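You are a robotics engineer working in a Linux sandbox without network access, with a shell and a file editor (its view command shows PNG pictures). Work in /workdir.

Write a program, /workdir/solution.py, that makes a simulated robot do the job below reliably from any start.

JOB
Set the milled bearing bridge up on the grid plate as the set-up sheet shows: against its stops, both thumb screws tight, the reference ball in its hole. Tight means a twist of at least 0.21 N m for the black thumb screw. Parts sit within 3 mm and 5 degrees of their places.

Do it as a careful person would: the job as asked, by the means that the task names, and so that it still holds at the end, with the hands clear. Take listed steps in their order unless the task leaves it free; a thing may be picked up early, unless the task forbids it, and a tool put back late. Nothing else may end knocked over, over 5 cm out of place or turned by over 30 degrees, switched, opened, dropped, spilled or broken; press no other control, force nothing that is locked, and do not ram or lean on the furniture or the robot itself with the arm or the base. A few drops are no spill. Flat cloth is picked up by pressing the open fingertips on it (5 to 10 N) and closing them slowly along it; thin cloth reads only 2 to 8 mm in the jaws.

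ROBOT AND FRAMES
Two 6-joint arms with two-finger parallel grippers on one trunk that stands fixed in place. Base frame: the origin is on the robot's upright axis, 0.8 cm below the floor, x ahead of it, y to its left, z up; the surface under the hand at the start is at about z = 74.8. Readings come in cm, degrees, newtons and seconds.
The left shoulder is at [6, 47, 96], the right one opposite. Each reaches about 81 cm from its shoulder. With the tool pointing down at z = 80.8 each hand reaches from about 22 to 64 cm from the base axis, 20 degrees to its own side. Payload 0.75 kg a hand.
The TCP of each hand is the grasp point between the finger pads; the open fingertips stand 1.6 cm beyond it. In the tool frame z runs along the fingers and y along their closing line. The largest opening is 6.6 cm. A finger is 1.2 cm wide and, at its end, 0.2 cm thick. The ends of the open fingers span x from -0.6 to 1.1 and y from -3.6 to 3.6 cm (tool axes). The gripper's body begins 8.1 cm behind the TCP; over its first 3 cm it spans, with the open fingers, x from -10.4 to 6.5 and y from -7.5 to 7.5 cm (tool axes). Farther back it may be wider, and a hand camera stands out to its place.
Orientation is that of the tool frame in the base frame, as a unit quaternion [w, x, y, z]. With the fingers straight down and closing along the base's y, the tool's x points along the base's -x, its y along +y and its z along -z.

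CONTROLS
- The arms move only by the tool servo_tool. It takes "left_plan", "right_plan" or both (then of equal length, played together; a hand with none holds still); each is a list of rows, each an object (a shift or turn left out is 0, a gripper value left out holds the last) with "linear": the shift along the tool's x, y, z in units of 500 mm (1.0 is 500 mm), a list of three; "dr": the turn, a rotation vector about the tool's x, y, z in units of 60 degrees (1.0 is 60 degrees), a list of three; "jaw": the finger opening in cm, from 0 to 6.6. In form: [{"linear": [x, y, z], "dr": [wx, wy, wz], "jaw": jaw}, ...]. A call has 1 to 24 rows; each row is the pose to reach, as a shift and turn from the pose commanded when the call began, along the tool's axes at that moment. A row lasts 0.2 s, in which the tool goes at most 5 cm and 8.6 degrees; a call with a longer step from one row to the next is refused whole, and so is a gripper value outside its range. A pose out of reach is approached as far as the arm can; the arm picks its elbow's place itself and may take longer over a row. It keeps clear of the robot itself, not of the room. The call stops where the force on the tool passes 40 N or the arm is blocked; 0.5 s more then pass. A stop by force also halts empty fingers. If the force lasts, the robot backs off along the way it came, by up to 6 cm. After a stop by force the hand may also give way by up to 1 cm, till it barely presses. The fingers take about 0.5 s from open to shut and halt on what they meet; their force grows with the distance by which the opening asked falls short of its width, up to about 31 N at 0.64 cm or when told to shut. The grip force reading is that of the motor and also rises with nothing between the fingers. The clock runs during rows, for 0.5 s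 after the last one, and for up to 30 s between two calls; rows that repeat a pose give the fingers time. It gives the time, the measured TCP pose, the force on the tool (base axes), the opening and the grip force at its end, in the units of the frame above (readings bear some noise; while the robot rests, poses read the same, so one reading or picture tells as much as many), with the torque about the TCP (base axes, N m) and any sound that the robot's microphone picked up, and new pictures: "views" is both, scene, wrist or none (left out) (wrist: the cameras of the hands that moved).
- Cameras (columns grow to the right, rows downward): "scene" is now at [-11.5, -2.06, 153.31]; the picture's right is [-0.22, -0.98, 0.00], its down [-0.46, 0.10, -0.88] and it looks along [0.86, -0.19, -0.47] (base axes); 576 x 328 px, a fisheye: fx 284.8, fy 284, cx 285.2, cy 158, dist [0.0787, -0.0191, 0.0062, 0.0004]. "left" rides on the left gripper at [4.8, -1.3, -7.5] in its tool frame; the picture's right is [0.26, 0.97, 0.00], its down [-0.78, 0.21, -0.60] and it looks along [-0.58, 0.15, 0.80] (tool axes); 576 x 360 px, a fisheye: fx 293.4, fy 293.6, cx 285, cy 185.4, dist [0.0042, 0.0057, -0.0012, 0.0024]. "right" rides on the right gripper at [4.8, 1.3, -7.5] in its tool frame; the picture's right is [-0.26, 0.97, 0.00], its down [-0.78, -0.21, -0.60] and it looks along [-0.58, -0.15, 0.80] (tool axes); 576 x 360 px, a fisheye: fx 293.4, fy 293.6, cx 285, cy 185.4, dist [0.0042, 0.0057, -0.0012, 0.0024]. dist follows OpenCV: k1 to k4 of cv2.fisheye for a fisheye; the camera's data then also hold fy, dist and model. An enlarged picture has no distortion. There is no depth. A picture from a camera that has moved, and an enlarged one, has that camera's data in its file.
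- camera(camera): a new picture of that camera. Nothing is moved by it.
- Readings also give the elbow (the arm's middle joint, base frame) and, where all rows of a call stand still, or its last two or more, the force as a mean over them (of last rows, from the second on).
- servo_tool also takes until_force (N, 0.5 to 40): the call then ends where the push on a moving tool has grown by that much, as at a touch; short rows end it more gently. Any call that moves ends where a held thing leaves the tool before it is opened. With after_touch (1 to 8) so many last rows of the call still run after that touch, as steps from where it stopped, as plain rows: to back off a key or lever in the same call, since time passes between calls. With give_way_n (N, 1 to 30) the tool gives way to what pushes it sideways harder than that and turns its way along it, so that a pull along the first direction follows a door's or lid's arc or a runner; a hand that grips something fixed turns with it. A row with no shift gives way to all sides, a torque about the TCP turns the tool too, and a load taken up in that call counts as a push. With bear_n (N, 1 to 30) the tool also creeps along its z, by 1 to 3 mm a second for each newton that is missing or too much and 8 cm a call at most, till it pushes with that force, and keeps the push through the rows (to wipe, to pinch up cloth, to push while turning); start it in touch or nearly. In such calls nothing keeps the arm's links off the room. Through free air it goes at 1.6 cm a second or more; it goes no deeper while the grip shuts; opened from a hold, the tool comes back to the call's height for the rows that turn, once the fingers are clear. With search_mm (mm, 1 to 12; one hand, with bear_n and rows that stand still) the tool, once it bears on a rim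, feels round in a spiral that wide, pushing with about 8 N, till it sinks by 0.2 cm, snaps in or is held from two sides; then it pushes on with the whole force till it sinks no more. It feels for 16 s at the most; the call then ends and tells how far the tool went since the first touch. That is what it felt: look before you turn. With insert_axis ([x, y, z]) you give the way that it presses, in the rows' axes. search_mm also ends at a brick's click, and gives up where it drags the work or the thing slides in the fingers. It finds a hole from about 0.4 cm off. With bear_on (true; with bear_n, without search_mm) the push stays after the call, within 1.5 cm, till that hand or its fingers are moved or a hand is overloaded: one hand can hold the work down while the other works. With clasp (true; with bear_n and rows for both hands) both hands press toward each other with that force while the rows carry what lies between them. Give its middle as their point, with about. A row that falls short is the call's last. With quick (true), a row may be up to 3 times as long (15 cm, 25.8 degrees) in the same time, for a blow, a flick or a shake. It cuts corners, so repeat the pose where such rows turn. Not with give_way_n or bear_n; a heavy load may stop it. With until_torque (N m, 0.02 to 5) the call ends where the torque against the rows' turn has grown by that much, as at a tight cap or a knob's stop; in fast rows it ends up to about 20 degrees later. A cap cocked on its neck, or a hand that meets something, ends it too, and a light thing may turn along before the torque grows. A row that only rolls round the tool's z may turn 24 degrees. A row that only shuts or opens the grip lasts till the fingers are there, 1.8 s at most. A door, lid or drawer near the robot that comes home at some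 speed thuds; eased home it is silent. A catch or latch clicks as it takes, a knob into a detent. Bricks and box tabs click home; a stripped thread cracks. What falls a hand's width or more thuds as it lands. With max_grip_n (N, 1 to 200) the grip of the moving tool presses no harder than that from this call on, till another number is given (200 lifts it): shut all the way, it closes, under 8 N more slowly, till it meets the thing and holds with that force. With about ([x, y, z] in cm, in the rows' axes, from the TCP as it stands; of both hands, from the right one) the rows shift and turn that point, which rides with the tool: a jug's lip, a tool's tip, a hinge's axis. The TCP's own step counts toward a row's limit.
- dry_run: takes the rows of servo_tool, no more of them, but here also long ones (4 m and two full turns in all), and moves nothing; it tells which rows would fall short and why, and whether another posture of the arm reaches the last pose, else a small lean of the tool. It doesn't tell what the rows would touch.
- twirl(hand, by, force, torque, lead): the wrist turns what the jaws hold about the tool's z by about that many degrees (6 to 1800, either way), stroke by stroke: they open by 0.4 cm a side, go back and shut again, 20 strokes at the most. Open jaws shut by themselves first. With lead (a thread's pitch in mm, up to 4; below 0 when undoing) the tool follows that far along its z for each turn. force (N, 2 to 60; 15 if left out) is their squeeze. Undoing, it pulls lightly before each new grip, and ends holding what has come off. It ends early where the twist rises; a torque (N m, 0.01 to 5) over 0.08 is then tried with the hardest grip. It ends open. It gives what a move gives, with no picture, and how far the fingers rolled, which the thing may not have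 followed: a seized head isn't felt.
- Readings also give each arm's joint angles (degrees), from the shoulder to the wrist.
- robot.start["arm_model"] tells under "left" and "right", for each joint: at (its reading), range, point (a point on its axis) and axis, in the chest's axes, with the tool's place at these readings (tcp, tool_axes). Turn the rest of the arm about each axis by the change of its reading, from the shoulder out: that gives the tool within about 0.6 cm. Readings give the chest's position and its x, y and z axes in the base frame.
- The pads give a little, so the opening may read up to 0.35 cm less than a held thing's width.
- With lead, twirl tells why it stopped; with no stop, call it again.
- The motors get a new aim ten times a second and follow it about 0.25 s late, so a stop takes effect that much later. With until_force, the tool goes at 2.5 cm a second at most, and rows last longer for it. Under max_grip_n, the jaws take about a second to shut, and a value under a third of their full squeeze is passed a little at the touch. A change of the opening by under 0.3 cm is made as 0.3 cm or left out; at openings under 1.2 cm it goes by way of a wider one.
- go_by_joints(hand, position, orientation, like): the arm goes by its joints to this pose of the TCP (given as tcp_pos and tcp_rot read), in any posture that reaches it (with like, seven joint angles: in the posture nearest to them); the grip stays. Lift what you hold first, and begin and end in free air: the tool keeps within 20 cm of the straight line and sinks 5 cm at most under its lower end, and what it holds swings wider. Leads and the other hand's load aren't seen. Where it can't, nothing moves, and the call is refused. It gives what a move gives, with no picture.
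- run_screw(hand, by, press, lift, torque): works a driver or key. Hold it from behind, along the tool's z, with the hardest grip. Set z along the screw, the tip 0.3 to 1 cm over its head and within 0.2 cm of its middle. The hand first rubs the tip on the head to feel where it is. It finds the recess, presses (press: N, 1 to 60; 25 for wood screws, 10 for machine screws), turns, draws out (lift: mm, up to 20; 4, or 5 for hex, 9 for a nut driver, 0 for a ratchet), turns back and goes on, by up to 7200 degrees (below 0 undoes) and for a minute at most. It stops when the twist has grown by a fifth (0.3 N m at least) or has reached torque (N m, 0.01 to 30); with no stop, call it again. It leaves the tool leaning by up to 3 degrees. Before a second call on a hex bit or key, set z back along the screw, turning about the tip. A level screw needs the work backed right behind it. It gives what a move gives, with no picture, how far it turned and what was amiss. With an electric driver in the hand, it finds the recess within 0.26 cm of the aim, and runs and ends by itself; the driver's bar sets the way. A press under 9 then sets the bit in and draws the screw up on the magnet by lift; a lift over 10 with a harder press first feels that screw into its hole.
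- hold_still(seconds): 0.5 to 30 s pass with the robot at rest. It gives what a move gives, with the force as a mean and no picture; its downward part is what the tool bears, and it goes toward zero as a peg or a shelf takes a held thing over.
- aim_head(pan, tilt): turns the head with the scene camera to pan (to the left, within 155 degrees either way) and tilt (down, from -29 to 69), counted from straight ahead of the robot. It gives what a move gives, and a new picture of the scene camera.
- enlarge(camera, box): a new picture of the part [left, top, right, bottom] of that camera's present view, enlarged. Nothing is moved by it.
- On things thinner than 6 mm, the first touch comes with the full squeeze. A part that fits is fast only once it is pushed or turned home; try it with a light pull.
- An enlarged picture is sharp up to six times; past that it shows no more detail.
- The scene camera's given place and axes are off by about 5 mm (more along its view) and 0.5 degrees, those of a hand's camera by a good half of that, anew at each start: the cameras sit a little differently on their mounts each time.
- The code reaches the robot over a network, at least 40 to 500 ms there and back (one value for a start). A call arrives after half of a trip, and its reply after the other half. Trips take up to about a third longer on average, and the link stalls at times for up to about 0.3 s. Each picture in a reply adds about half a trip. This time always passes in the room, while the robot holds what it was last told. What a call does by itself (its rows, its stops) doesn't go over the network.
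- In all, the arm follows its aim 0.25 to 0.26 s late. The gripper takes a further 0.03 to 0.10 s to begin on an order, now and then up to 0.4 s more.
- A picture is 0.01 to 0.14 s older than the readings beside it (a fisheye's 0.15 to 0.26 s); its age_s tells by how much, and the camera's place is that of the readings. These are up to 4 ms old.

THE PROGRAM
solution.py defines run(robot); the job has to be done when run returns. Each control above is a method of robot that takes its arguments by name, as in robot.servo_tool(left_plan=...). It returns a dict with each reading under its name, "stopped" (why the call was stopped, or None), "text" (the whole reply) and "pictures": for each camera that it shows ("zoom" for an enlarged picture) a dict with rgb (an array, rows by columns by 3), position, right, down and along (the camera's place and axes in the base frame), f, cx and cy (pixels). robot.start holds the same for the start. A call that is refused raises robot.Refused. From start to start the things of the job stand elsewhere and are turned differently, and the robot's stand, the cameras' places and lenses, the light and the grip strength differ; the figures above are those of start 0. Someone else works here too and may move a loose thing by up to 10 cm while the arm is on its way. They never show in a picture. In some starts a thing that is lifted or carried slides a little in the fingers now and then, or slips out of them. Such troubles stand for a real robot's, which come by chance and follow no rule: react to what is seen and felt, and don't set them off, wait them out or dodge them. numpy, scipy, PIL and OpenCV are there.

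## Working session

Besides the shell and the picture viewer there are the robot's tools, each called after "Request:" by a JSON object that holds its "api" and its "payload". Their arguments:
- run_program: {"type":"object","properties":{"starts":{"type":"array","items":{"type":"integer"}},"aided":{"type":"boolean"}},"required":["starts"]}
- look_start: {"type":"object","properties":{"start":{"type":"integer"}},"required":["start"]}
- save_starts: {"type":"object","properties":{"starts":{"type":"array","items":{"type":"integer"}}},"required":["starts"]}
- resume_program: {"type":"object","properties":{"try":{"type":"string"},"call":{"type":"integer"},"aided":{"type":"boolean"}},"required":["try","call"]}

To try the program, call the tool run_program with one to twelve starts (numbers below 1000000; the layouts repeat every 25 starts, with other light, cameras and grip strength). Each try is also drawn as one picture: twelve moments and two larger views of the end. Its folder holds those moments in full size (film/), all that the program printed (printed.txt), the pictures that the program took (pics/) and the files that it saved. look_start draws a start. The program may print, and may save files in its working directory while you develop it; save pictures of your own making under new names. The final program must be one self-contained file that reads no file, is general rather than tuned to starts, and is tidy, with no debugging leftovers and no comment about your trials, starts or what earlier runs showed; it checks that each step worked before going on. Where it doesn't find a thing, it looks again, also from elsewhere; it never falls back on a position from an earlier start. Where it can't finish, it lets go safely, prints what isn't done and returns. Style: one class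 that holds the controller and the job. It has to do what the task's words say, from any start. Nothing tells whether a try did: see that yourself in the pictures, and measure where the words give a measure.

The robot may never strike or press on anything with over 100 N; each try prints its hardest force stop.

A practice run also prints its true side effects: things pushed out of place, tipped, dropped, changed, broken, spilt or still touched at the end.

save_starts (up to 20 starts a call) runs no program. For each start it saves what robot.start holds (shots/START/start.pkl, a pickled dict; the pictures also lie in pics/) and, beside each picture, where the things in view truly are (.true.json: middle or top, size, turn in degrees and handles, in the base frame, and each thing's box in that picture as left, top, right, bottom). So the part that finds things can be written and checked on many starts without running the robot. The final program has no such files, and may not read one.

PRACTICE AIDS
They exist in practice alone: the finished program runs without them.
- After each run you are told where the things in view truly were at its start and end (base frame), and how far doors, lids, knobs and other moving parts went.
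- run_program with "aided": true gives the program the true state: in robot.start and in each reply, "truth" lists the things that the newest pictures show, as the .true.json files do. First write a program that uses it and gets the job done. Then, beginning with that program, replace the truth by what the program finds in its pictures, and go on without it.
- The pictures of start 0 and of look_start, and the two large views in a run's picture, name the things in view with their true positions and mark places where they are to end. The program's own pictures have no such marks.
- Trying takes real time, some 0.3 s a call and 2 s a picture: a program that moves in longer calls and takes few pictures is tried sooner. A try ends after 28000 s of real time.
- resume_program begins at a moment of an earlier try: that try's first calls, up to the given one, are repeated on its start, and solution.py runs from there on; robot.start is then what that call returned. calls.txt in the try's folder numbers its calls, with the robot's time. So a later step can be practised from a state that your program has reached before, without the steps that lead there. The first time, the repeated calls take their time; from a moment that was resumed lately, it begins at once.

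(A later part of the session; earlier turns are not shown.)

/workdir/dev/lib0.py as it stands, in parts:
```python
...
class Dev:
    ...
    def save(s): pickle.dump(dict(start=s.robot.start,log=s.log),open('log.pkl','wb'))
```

```bash
cd /workdir && sed -n 1,520p solution.py
```

```text
"""Sets the bearing bridge up on the grid plate, as the set-up sheet shows.

Lengths are in cm and angles in degrees. Poses are 4 x 4 matrices in the plate's frame: origin in the
middle of the hole grid on the plate's top, x from column A to H, y from row 1 to 5, z up.
"""
from itertools import product
from types import SimpleNamespace as Record

import cv2
import numpy as np
from scipy.optimize import least_squares
from scipy.spatial import ConvexHull
from scipy.spatial.transform import Rotation


# ---------------------------------------------------------------- poses

def rot(axis, angle):
    """Rotation matrix about x, y or z; an array of angles gives an array of matrices."""
    angle = np.radians(angle)
    k = "xyz".index(axis)
    i, j = (k + 1) % 3, (k + 2) % 3
    R = np.zeros(np.shape(angle) + (3, 3))
    R[..., k, k] = 1
    R[..., i, i] = R[..., j, j] = np.cos(angle)
    R[..., j, i] = np.sin(angle)
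    R[..., i, j] = -R[..., j, i]
    return R


def frame(place=(0, 0, 0), R=np.eye(3)):
    T = np.zeros(np.broadcast_shapes(np.shape(place)[:-1], R.shape[:-2]) + (4, 4))
    T[..., :3, :3], T[..., :3, 3], T[..., 3, 3] = R, place, 1
    return T


def inverse(T):
    return np.linalg.inv(T)


def at(T, points):
    """Where points, given in the frame T, lie; with an array of frames, for each of them."""
    shift = T[:3, 3] if T.ndim == 2 else T[..., None, :3, 3]
    return np.asarray(points, float) @ np.swapaxes(T[..., :3, :3], -1, -2) + shift


def turn_vector(R):
    return Rotation.from_matrix(R).as_rotvec(degrees=True)


def nudge(numbers):
    """The pose that shifts by the first three numbers and turns by the last three; six() undoes it."""
    return frame(numbers[:3], Rotation.from_rotvec(np.array(numbers[3:], float), degrees=True).as_matrix())


def six(T):
    return np.concatenate([T[..., :3, 3], turn_vector(T[..., :3, :3])], -1)


def length(v):
    return np.linalg.norm(v, axis=-1)


def unit(v):
    return v / (length(v)[..., None] + 1e-12)


def wrap(angle):
    return (angle + 180) % 360 - 180


def bearing(v):
    return np.degrees(np.arctan2(v[..., 1], v[..., 0]))


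def lean(T):
    return np.degrees(np.arccos(np.clip(T[2, 2], -1, 1)))


def raised(T, height):
    return frame([0, 0, height]) @ T


def pointing(heading, tilt):
    """Tool orientation: fingers tilted from straight down toward the heading, closing line level."""
    return rot("z", heading) @ rot("y", -np.asarray(tilt)) @ np.diag([-1.0, 1, -1])


def eased(count):
    """A column of fractions up to 1 that sets off and arrives gently."""
    return (1 - np.cos(np.linspace(0, np.pi, count + 1)[1:, None])) / 2


def between(A, B, step, turn):
    """Poses on the straight way from A (left out) to B."""
    shift, swing = B[:3, 3] - A[:3, 3], turn_vector(B[:3, :3] @ A[:3, :3].T)
    part = eased(int(max(length(shift) / step, length(swing) / turn)) + 2)
    return frame(A[:3, 3] + part * shift, Rotation.from_rotvec(part * swing, degrees=True).as_matrix() @ A[:3, :3])


# ---------------------------------------------------------------- the arms

UPPER_ARM = np.array([5.955, 0, 30.0])
FOREARM, HAND = 30.0, 19.974
FLANGE = np.array([[0, 0, 1.0], [0, 1, 0], [-1, 0, 0]])
LOWEST_AIM = np.array([-173, -100, 17, -173, -103, -173])
HIGHEST_AIM = np.array([173, 69.3, 176, 173, 124, 173])
FOLDED, SWUNG_BACK = np.array([[60.0, -30, 118, 0, 90, 0], [125, 35, 55, 0, 80, 0]])
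STRAIN = -2.7                       # the least comfort that is put up with where there is no other way
OPEN = 6.6
SHOULDER = np.array([0, 1.0, 0, 0, 0, 0])
UP = np.array([0, 0, 1.0])
GIVE = np.array([0.6, 0.3, 0.3, 2.0, 1.0, 2.0])          # degrees that a joint yields per N m


def forward(q):
    """Tool pose, counted from the shoulder, at the joint angles q."""
    R = rot("z", q[..., 0]) @ rot("y", q[..., 1])
    place = R @ UPPER_ARM
    R = R @ rot("y", q[..., 2] - 90)
    place = place + R[..., 0] * FOREARM
    R = R @ rot("x", q[..., 3]) @ rot("y", q[..., 4]) @ rot("x", q[..., 5])
    return frame(place + R[..., 0] * HAND, R @ FLANGE)


def backward(T):
    """Joint angles (elbow up, wrist bent down) for a tool pose, or for as far toward it as the arm reaches."""
    wrist = T[..., :3, 3] - T[..., :3, 2] * HAND
    upper, span = length(UPPER_ARM), np.clip(length(wrist), 10, 60.47)
    crank = np.degrees(np.arctan2(UPPER_ARM[0], UPPER_ARM[2]))
    rise = np.arcsin(unit(wrist)[..., 2]) + np.arccos((upper**2 + span**2 - FOREARM**2) / (2 * upper * span))
    bend = np.arccos((upper**2 + FOREARM**2 - span**2) / (2 * upper * FOREARM))
    waist, shoulder, elbow = bearing(wrist), 90 - crank - np.degrees(rise), 180 + crank - np.degrees(bend)
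    M = rot("y", 90 - shoulder - elbow) @ rot("z", -waist) @ T[..., :3, :3] @ FLANGE.T
    wrist = [np.arctan2(M[..., 1, 0], -M[..., 2, 0]), np.arccos(np.clip(M[..., 0, 0], -1, 1)),
             np.arctan2(M[..., 0, 1], M[..., 0, 2])]
    return np.stack([waist, shoulder, elbow, *np.degrees(wrist)], -1)


def weight_torques(q):
    """Torque (N m) with which the arm's own weight turns each joint."""
    upper, slope = rot("y", q[..., 1]), rot("y", q[..., 1] + q[..., 2] - 90)
    roll = slope @ rot("x", q[..., 3])
    hand = np.cross(roll @ rot("y", q[..., 4]) @ rot("x", q[..., 5]) @ [10.4, 0, 1.7], [0, 0, -0.0944])
    elbow = 4.19 * slope[..., 0, 0] + hand[..., 1]
    shoulder = (upper @ [1.153, 0, 6.752])[..., 0] + elbow
    none = np.zeros_like(elbow)
    return np.stack([none, shoulder, elbow, (hand * roll[..., 0]).sum(-1), (hand * roll[..., 1]).sum(-1), none], -1)


def trailing(torques, way):
    """How far each joint comes to rest from its aim, under these torques, after moving that way."""
    sag = np.array([0, 0.135, 0.11, 0.7, 0.25, 0]) * torques
    friction = np.array([0.12, 0.2, 0.17, 0.13, 0.18, 0.12]) + 0.075 * np.abs(torques)
    return sag - way * friction


def aims_along(start, path):
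    """Aims that lead the joints along the path, each ahead of its joint by the sag and the friction."""
    path = np.vstack([start, path])
    steps = np.diff(path, axis=0)
    ways = np.clip(steps / (0.08 * np.abs(steps).max(1, keepdims=True) + 1e-6), -1, 1)
    return path - trailing(weight_torques(path), np.vstack([ways[0], ways]))


def yielding(q, force):
    """How far past the angles q to aim so that the tool pushes with this force (N, along the base's axes)."""
    moves = forward(q[..., None, :] + 0.01 * np.eye(6))[..., :3, 3] - forward(q)[..., None, :3, 3]
    return GIVE * np.degrees(moves @ force)


def comfort(q):
    """Degrees left to the nearest joint limit, the stretched elbow or the straight wrist; below 0 if there are none."""
    return np.minimum(q - [-150, -60, 24, -140, 16, -160], [150, 66, 150, 140, 115, 160] - q).min(-1)


def sweep(start, end):
    """Joint angles that lead evenly from start (left out) to end."""
    poses = forward(np.linspace(start, end, 11))
    steps = inverse(poses[:-1]) @ poses[1:]
    count = max(length(steps[:, :3, 3]).sum() / 2.2, length(turn_vector(steps[:, :3, :3])).sum() / 4.5,
                np.abs(end - start).max() / 8)
    return start + (end - start) * eased(int(count) + 3)


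# ---------------------------------------------------------------- shapes

COLOURS = [None, "blue", "red", "yellow", "black"]


def solid(points, colour=None):
    """Convex solid: its planes, and its edges with the normals of the two faces that meet there."""
    points = np.asarray(points, float)
    hull = ConvexHull(points)
    ends, faces = [], []
    for face, neighbours in enumerate(hull.neighbors):
        for k, other in enumerate(neighbours):
            normals = hull.equations[[face, other], :3]
            if face < other and normals[0] @ normals[1] < 0.9999:
                ends.append(points[np.delete(hull.simplices[face], k)])
                faces.append(normals)
    middle = (points.min(0) + points.max(0)) / 2
    return Record(planes=np.unique(hull.equations.round(5), axis=0), ends=np.array(ends), faces=np.array(faces),
                  corners=points[hull.vertices], middle=middle, radius=length(points - middle).max(),
                  colour=COLOURS.index(colour))


def box(xs, ys, zs, colour=None, bevel=0.0):
    corners = np.array(list(product(xs, ys, zs)), float)
    inward = np.sign(corners.mean(0) - corners) * bevel
    return solid(np.concatenate([corners + inward * way for way in 1 - np.eye(3)]), colour)


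def circle(radius, x, y, z, count=32):
    return rot("z", np.arange(count) * 360 / count) @ [radius * 1.002, 0, 0] + [x, y, z]


def turned(profile, colour=None, x=0, y=0):
    """Solid of revolution about an upright axis, from pairs of radius and height."""
    return solid(np.concatenate([circle(radius, x, y, z) for radius, z in profile]), colour)


def shape(*solids, rings=()):
    """A thing's solids, and the rims (radius, x, y, z) of the holes in its top."""
    corners = np.concatenate([piece.corners for piece in solids])
    skin = np.concatenate([np.linspace(*piece.ends.swapaxes(0, 1), 12).reshape(-1, 3) for piece in solids])
    return Record(solids=solids, rings=rings, corners=corners, middle=(corners.min(0) + corners.max(0)) / 2,
                  skin=skin[np.unique(skin.round(), axis=0, return_index=True)[1]])


def finger(side, gap):
    outline = [(-0.22, 1.6, 0, 0.15), (0.78, 1.6, 0, 0.15), (-2.3, -3.6, 0.52, 2.5), (1.75, -3.6, 0.52, 2.5),
               (-2.95, -5.2, 0.68, 2.75), (2.04, -5.2, 0.68, 2.75)]
    blade = [(x, side * (gap / 2 + y), z) for x, z, *faces in outline for y in faces]
    root = box((-2.95, 2.75), (side * (gap / 2 + 0.6), side * (gap / 2 + 2.8)), (-7.0, -4.0))
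    return solid(blade), root


SPIGOT = turned([(0.26, -1.1), (0.39, -0.95), (0.39, 0)])
SHAPES = {
    "support": shape(turned([(0.75, 0), (0.8, 0.05), (0.8, 1.85), (0.72, 2.0)], "blue"), SPIGOT),
    "pin": shape(turned([(0.55, 0), (0.6, 0.05), (0.6, 3.75), (0.45, 4.0)], "red"), SPIGOT),
    "ball": shape(turned([(1.25 * np.sin(a), 4.7 - 1.25 * np.cos(a)) for a in np.linspace(0.1, 3.04, 16)]),
                  turned([(0.81, 0), (0.81, 1.71)]), turned([(0.81, 1.71), (0.35, 2.62)]),
                  turned([(0.35, 2.3), (0.35, 3.6)]), SPIGOT),
    "clamp": shape(box((-0.9, 5.4), (-1, 1), (3.2, 4.2), "yellow", 0.1),
                   box((-0.9, 0.9), (-1, 1), (0, 3.25), "yellow", 0.05),
                   SPIGOT, rings=[(0.45, 3, 0, 4.08), (0.58, 3, 0, 4.2)]),
    "screw": shape(turned([(1.39, 0.83), (1.39, 2.15)], "black"), turned([(0.78, 0), (0.78, 0.9)], "black"),
                   turned([(0.3, -4.7), (0.39, -4.58), (0.39, 0.1)])),
    "bridge": shape(box((-6.83, 6.83), (-2.87, 2.87), (0, 1.2)), turned([(2.15, 1.2), (2.15, 3.15), (2.07, 3.23)], x=2.07),
                    box((-1.83, 0.3), (-0.37, 0.37), (1.2, 2.22)),
                    rings=[(1.31, 2.07, 0, 3.23), (0.49, -3.02, 1.31, 1.2), (0.49, -3.02, -1.31, 1.2)]),
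}
ROUND = ("support", "pin", "ball", "screw")
PLATE = shape(box((-13.3, 13.3), (-8.8, 8.3), (-3, 0)))
BENCH = -2.05
GROUND = shape(box((-150, 150), (-100, 100), (-20, 0)))
HOLES = {f"{letter}{row + 1}": np.array([3 * (column - 3.5), 3 * (row - 2), 0])
         for column, letter in enumerate("ABCDEFGH") for row in range(5)}
GRID = np.array(list(HOLES.values()))
BORE, CHAMFER = 0.41, 0.1


def body(form, pose=np.eye(4)):
    return Record(shape=form, pose=pose)


def fingers(gap, pose):
    return body(shape(*finger(1, gap), *finger(-1, gap)), pose)


def distance_to(bodies, points, far=3.8):
    """Distance of each point from the nearest body (below 0 inside), cut off at far."""
    flat = points.reshape(-1, 3)
    nearest = np.full(len(flat), far)
    for thing in bodies:
        local = at(inverse(thing.pose), flat)
        for piece in thing.shape.solids:
            near = np.flatnonzero(length(local - piece.middle) < piece.radius + far)
            outside = (local[near] @ piece.planes[:, :3].T + piece.planes[:, 3]).max(1)
            nearest[near] = np.minimum(nearest[near], outside)
    return nearest.reshape(points.shape[:-1])


def hidden_by(bodies, eye, points, margin):
    """Which points the bodies, grown by the margin, hide from the eye."""
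    hidden = np.zeros(len(points), bool)
    for thing in bodies:
        back = inverse(thing.pose)
        start, ends = at(back, eye), at(back, points)
        for piece in thing.shape.solids:
            offset = piece.middle - start
            if (unit(ends - start) @ offset).max() ** 2 < offset @ offset - (piece.radius + 0.2) ** 2:
                continue
            height = piece.planes[:, :3] @ start + piece.planes[:, 3] - margin
            slope = (ends - start) @ piece.planes[:, :3].T
            cut = -height / np.where(np.abs(slope) < 1e-9, 1e-9, slope)
            enter, leave = np.where(slope < 0, cut, 0).max(1), np.where(slope >= 0, cut, 1).min(1)
            hidden |= enter < np.minimum(leave, 1 - 3 * max(margin, 0) / length(ends - start))
    return hidden


def outline(thing, eye, count):
    """Points on the thing's edges that face the eye, in its own frame.

    With each come the edge's direction, the way out of the silhouette (zero on inner edges) and its colour.
    """
    eye = at(inverse(thing.pose), eye)
    edges = []
    for piece in thing.shape.solids:
        facing = np.einsum("efk,ek->ef", piece.faces, eye - piece.ends[:, 0]) > 0
        rim = facing[:, 0] != facing[:, 1]
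        keep = rim | facing.all(1) & ((piece.faces[:, 0] * piece.faces[:, 1]).sum(1) < 0.85)
        edges.append((piece.ends[keep], (piece.faces.sum(1) * rim[:, None])[keep], np.full(keep.sum(), piece.colour)))
    for radius, x, y, z in thing.shape.rings:
        if eye[2] > z + 1:
            ring = circle(radius, x, y, z)
            edges.append((np.stack([ring, np.roll(ring, 1, 0)], 1), np.zeros_like(ring), np.zeros(len(ring), int)))
    ends, out, colours = (np.concatenate(part) for part in zip(*edges))
    spans = ends[:, 1] - ends[:, 0]
    total = np.cumsum(length(spans))
    marks = (np.arange(count) + 0.5) * total[-1] / count
    k = np.searchsorted(total, marks)
    return ends[k, 1] - unit(spans[k]) * (total[k] - marks)[:, None], unit(spans[k]), out[k], colours[k]

# ---------------------------------------------------------------- pictures

def picture(data):
    """A picture with its lens; `given` is the camera's pose in the base frame as the robot tells it."""
    U, _, V = np.linalg.svd(np.array([data["right"], data["down"], data["along"]]).T)
    return Record(rgb=np.asarray(data["rgb"], np.float32), given=frame(data["position"], U @ V), pose=None,
                  focal=np.array([data["f"], data.get("fy", data["f"])]),
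                  centre=np.array([data["cx"], data["cy"]]),
                  fisheye=np.array(data["dist"]) if data.get("model") == "fisheye" else None, screens=[])


def swell(shot, angle):
    return 1 + sum(k * angle ** (2 * n + 2) for n, k in enumerate(shot.fisheye))


def pixels(shot, points, pose=None):
    P = at(inverse(shot.pose if pose is None else pose), points)
    if shot.fisheye is None:
        return shot.centre + shot.focal * P[..., :2] / np.maximum(P[..., 2:], 1e-3)
    angle = np.arctan2(length(P[..., :2]), P[..., 2])
    return shot.centre + shot.focal * unit(P[..., :2]) * (angle * swell(shot, angle))[..., None]


def rays(shot, spots):
    flat = (np.asarray(spots, float) - shot.centre) / shot.focal
    if shot.fisheye is None:
        angle = np.arctan(length(flat))
    else:
        angle = length(flat)
        for _ in range(8):
            angle = length(flat) / swell(shot, angle)
    return np.concatenate([unit(flat) * np.sin(angle)[..., None], np.cos(angle)[..., None]], -1) @ shot.pose[:3, :3].T


def on_level(shot, spots, height):
    """Where the rays through these pixels meet the level plane at that height."""
    way, eye = rays(shot, spots), shot.pose[:3, 3]
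    return eye + way * (height - eye[2]) / way[..., 2:]


def inside(shot, spots, border=0):
    return ((spots >= border) & (spots <= np.array(shot.rgb.shape[1::-1]) - 1 - border)).all(-1)


def sample(image, spots):
    spots = spots.astype(np.float32)
    return cv2.remap(image, spots[..., 0], spots[..., 1], cv2.INTER_LINEAR, borderMode=cv2.BORDER_REPLICATE)


def plate_guesses(shot, height):
    """Poses, in the frame of the picture's pose, of dark patches of the plate's size, the likeliest first."""
    grey = np.log(shot.rgb.mean(2) + 10)
    steps = np.arange(-110.0, 111)
    level = np.stack(np.meshgrid(steps, steps, [height]), -1)[:, :, 0]
    found = []
    for yaw in range(0, 180, 5):
        points = level @ rot("z", yaw).T
        spots = pixels(shot, points)
        top = sample(grey, spots)
        within, ends, flanks = (cv2.blur(top, size) for size in ((23, 15), (2, 15), (23, 2)))
        around = np.min([np.roll(ends, 16, 1), np.roll(ends, -16, 1), np.roll(flanks, 11, 0), np.roll(flanks, -11, 0)], 0)
        contrast = around - within - np.sqrt(np.abs(cv2.blur(top * top, (23, 15)) - within**2))
        peaks = (contrast == cv2.dilate(contrast, np.ones((21, 21)))) & (contrast > 0)
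        peaks &= inside(shot, spots, 15) & (length(points[..., :2]) < 95)
        found += [(merit, place, yaw) for merit, place in zip(contrast[peaks], points[peaks])]
    guesses = []
    for _, place, yaw in sorted(found, key=lambda entry: -entry[0]):
        if all(length(place - other[:3, 3]) > 10 for other in guesses):
            guesses.append(frame(place, rot("z", yaw if rot("z", yaw)[:, 1] @ place > 0 else yaw + 180)))
    return guesses


def dark_spots(shot):
    """Middles and areas of the small patches that are much darker than all round them."""
    grey = cv2.GaussianBlur(shot.rgb.mean(2), (0, 0), 0.7)
    ground = cv2.morphologyEx(cv2.morphologyEx(grey, cv2.MORPH_OPEN, np.ones((7, 7))), cv2.MORPH_CLOSE, np.ones((45, 45)))
    depth = np.clip((0.62 - grey / (ground + 1)) / 0.3, 0, 1)
    count, labels, stats, _ = cv2.connectedComponentsWithStats((depth > 0).astype(np.uint8))
    rows, columns = np.indices(grey.shape)
    area, across, down = (np.bincount(labels.ravel(), (depth * w).ravel(), count) for w in (1, columns, rows))
    whole = inside(shot, stats[:, :2], 1) & inside(shot, stats[:, :2] + stats[:, 2:4] - 1, 1)
    keep = whole & (area > 4) & (area < 3000)
    return np.c_[across, down][keep] / area[keep, None], area[keep]


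def grid_view(shot, pose):
    """For a camera at this pose: the point that each hole's dark part centres on, and its area in pixels."""
    away = GRID - pose[:3, 3]
    steep = np.maximum(-away[:, 2], 1e-3) / length(away[:, :2])
    level = unit(away * [1, 1, 0])
    near, far = np.minimum(CHAMFER / steep, CHAMFER), CHAMFER / steep
    points = GRID - level * ((near + far) / 2)[:, None]
    spots = pixels(shot, points, pose)
    a = pixels(shot, points + level * np.maximum(BORE + (near - far) / 2, 0)[:, None], pose) - spots
    b = pixels(shot, points + np.cross(level, [0, 0, BORE]), pose) - spots
    area = np.pi * np.abs(a[:, 0] * b[:, 1] - a[:, 1] * b[:, 0])
    return points, spots, np.where((steep > 0.27) & inside(shot, spots, 3), area, 0)


def match_grid(shot, spots, areas, pose, tolerances):
    """Refines a camera pose on the plate's holes. Gives the pose, how sure it is, and the holes matched."""
    if len(spots) < 4:
        return None
    for tolerance in tolerances:
        points, expected, area = grid_view(shot, pose)
        apart = length(expected[:, None] - spots)
        misfit = np.abs(np.sqrt(areas) - np.sqrt(area)[:, None]) > 1.2 + (0.08 + 0.02 * tolerance) * np.sqrt(areas)
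        apart[misfit | (area[:, None] < 8)] = np.inf
        partner = apart.argmin(1)
        used = (apart.min(1) < tolerance) & (apart.argmin(0)[partner] == np.arange(len(GRID)))
        if used.sum() < 4:
            return None
        fit = least_squares(lambda x: np.r_[(pixels(shot, points[used], pose @ nudge(x)) - spots[partner[used]]).ravel(),
                                            0.2 * x], np.zeros(6), loss="soft_l1", f_scale=0.4)
        pose = pose @ nudge(fit.x)
    error = np.sqrt(np.mean(fit.fun[:-6] ** 2))
    return Record(pose=pose, used=used, error=error, spread=inverse(fit.jac.T @ fit.jac) * max(error, 0.25) ** 2)


def search_grid(shot, pivot, shift, swing):
    """Matches the grid from many guesses round the picture's rough pose and gives the best match.

    Most of the grid also fits one hole farther each way; the holes that should then show plainly tell which is right.
    """
    def merit(match):
        hidden = hidden_by(shot.screens, shot.pose[:3, 3], at(shot.pose @ inverse(match.pose), GRID), 0.1)
        missing = (grid_view(shot, match.pose)[2] > 25) & ~hidden & ~match.used
        return match.used.sum() - 0.5 * missing.sum() - 4 * match.error

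    spots, areas = dark_spots(shot)
    errors = np.random.default_rng(0).normal(size=(60, 6)) * np.r_[shift, swing]
    guesses = [frame(pivot) @ nudge(error * min(k / 8, 1)) @ frame(-pivot) @ shot.pose for k, error in enumerate(errors)]
    best, record = None, 0
    while guesses and record < 36:
        match = match_grid(shot, spots, areas, guesses.pop(0), (16, 9, 5, 2))
        if match and merit(match) > record + 0.5:
            best, record = match, merit(match)
            guesses[:0] = [frame(step) @ best.pose for step in product((0, 3, -3), (0, 3, -3), (0,))]
    return best

# ---------------------------------------------------------------- fitting shapes to pictures

def colours_of(rgb):
    """Masks of the pixels that have no particular colour, or one of COLOURS."""
    some = rgb[::8, ::8].reshape(-1, 3) + 1
    cast = some[some.min(1) > 0.65 * some.max(1)].sum(0) + 1000
    even = cv2.GaussianBlur(rgb, (0, 0), 1.0) * (cast.mean() / cast / 255)
    hue, richness, light = cv2.split(cv2.cvtColor(even, cv2.COLOR_RGB2HSV))
    return np.array([np.zeros(hue.shape, bool),
                     (np.abs(wrap(hue - 212)) < 30) & (richness > 0.3) & (light > 0.13),
                     (np.abs(wrap(hue - 358)) < 28) & (richness > 0.36) & (light > 0.1),
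                     (np.abs(wrap(hue - 45)) < 18) & (richness > 0.45) & (light > 0.12),
                     light < 0.33])


def edge_map(shot):
    """For eight directions, each pixel's distance from the nearest edge that runs that way; and the colour masks."""
    if not hasattr(shot, "cache"):
        smooth = cv2.GaussianBlur(np.sqrt(shot.rgb + 12), (0, 0), 1.1) * 40
        gx, gy = cv2.Sobel(smooth, cv2.CV_32F, 1, 0), cv2.Sobel(smooth, cv2.CV_32F, 0, 1)
        noise = max(np.median(np.hypot(gx, gy)), 7)
        edges = cv2.Canny(gx.astype(np.int16), gy.astype(np.int16), 2.5 * noise, 4.2 * noise, L2gradient=True) > 0
        twice = np.degrees(np.arctan2(2 * (gx * gy).sum(2), (gx * gx - gy * gy).sum(2)))
        apart = [cv2.distanceTransform((~(edges & (np.abs(wrap(twice - 45 * k)) < 42))).astype(np.uint8), cv2.DIST_L2, 3)
                 for k in range(8)]
        shot.cache = np.array(apart), colours_of(shot.rgb)
    return shot.cache


def trace(thing, shot, screens, count=260, border=4):
    """The part of a thing's outline that the picture should show."""
    eye = shot.pose[:3, 3]
    points, along, out, colours = outline(thing, eye, count)
    R = thing.pose[:3, :3]
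    points, along, out = at(thing.pose, points), along @ R.T, out @ R.T
    spots = pixels(shot, points)
    run = pixels(shot, points + 0.01 * along) - spots
    normals = unit(run)[:, ::-1] * [1, -1]
    outward = np.sign(((pixels(shot, points + 0.01 * out) - spots) * normals).sum(1))
    scale = shot.focal[0] / length(points - eye)
    keep = (inside(shot, spots, border) & (length(run) > 0.003 * scale) & ~hidden_by([thing], eye, points, -0.012)
            & ~hidden_by([*screens, *shot.screens], eye, points, 0.06))
    return Record(shot=shot, points=points[keep], spots=spots[keep], normals=normals[keep], scale=scale[keep],
                  outward=outward[keep], colours=(colours * (outward != 0))[keep], shown=keep.mean(),
                  bins=np.round(bearing(normals[keep]) / 22.5).astype(int) % 8)


def agreement(line, spots, slack):
    """How well an outline, moved to these pixels, lies on the picture's edges and round its colour (0 to 1)."""
    apart, masks = edge_map(line.shot)

    def lookup(stack, layer, where):
        column, row = np.moveaxis(np.clip(where + 0.5, 0, np.array(stack.shape[:0:-1]) - 1).astype(int), -1, 0)
        return stack[layer, row, column]
```

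```bash
cd /workdir && python3 - <<'E'
from PIL import Image
import glob
ims=[]
for s in range(216,226):
    f=sorted(glob.glob(f'runs/031_start{s}/film/*.png'))[-1]
    im=Image.open(f); W,H=im.size
    ims.append(im.crop((int(W*.33),int(H*.25),int(W*.73),int(H*.55))).resize((640,274),Image.LANCZOS))
print(W,H)
M=Image.new('RGB',(1280,274*5))
for k,im in enumerate(ims): M.paste(im,((k%2)*640,(k//2)*274))
M.save('/tmp/ends.png')
E
ls dev; ls shots | head -80 | tr '\n' ' '; ls runs | grep -E "start(5|14|20|29|30|38|41|205)$"
```

```text
640 400
an1.py
an10.py
an11.py
an12.py
an13.py
an14.py
an2.py
an3.py
an4.py
an5.py
an6.py
an7.py
an8.py
an9.py
brm.py
build.sh
core.py
dip.py
dr.py
e1.py
e10.py
e11.py
e12.py
e2.py
e3.py
e4.py
e5.py
e6.py
e7.py
e8.py
e9.py
ed.py
elib.py
ent.py
fin.py
geo0.py
harness.py
held.py
lay.py
lib0.py
mont.py
pg.py
plan.py
sg.py
show.py
sol.py
src
src_old
src_v1
src_v2
src_v3
src_v4
st.py
tr.py
tw.py
viz.py
0 1 10 11 12 13 14 15 16 17 18 19 2 20 21 22 23 24 25 26 27 28 29 3 30 31 32 33 34 35 36 37 38 39 4 40 41 42 43 44 5 6 7 8 9 004_start14
009_start14
009_start20
009_start5
027_start20
027_start29
027_start5
028_start205
```

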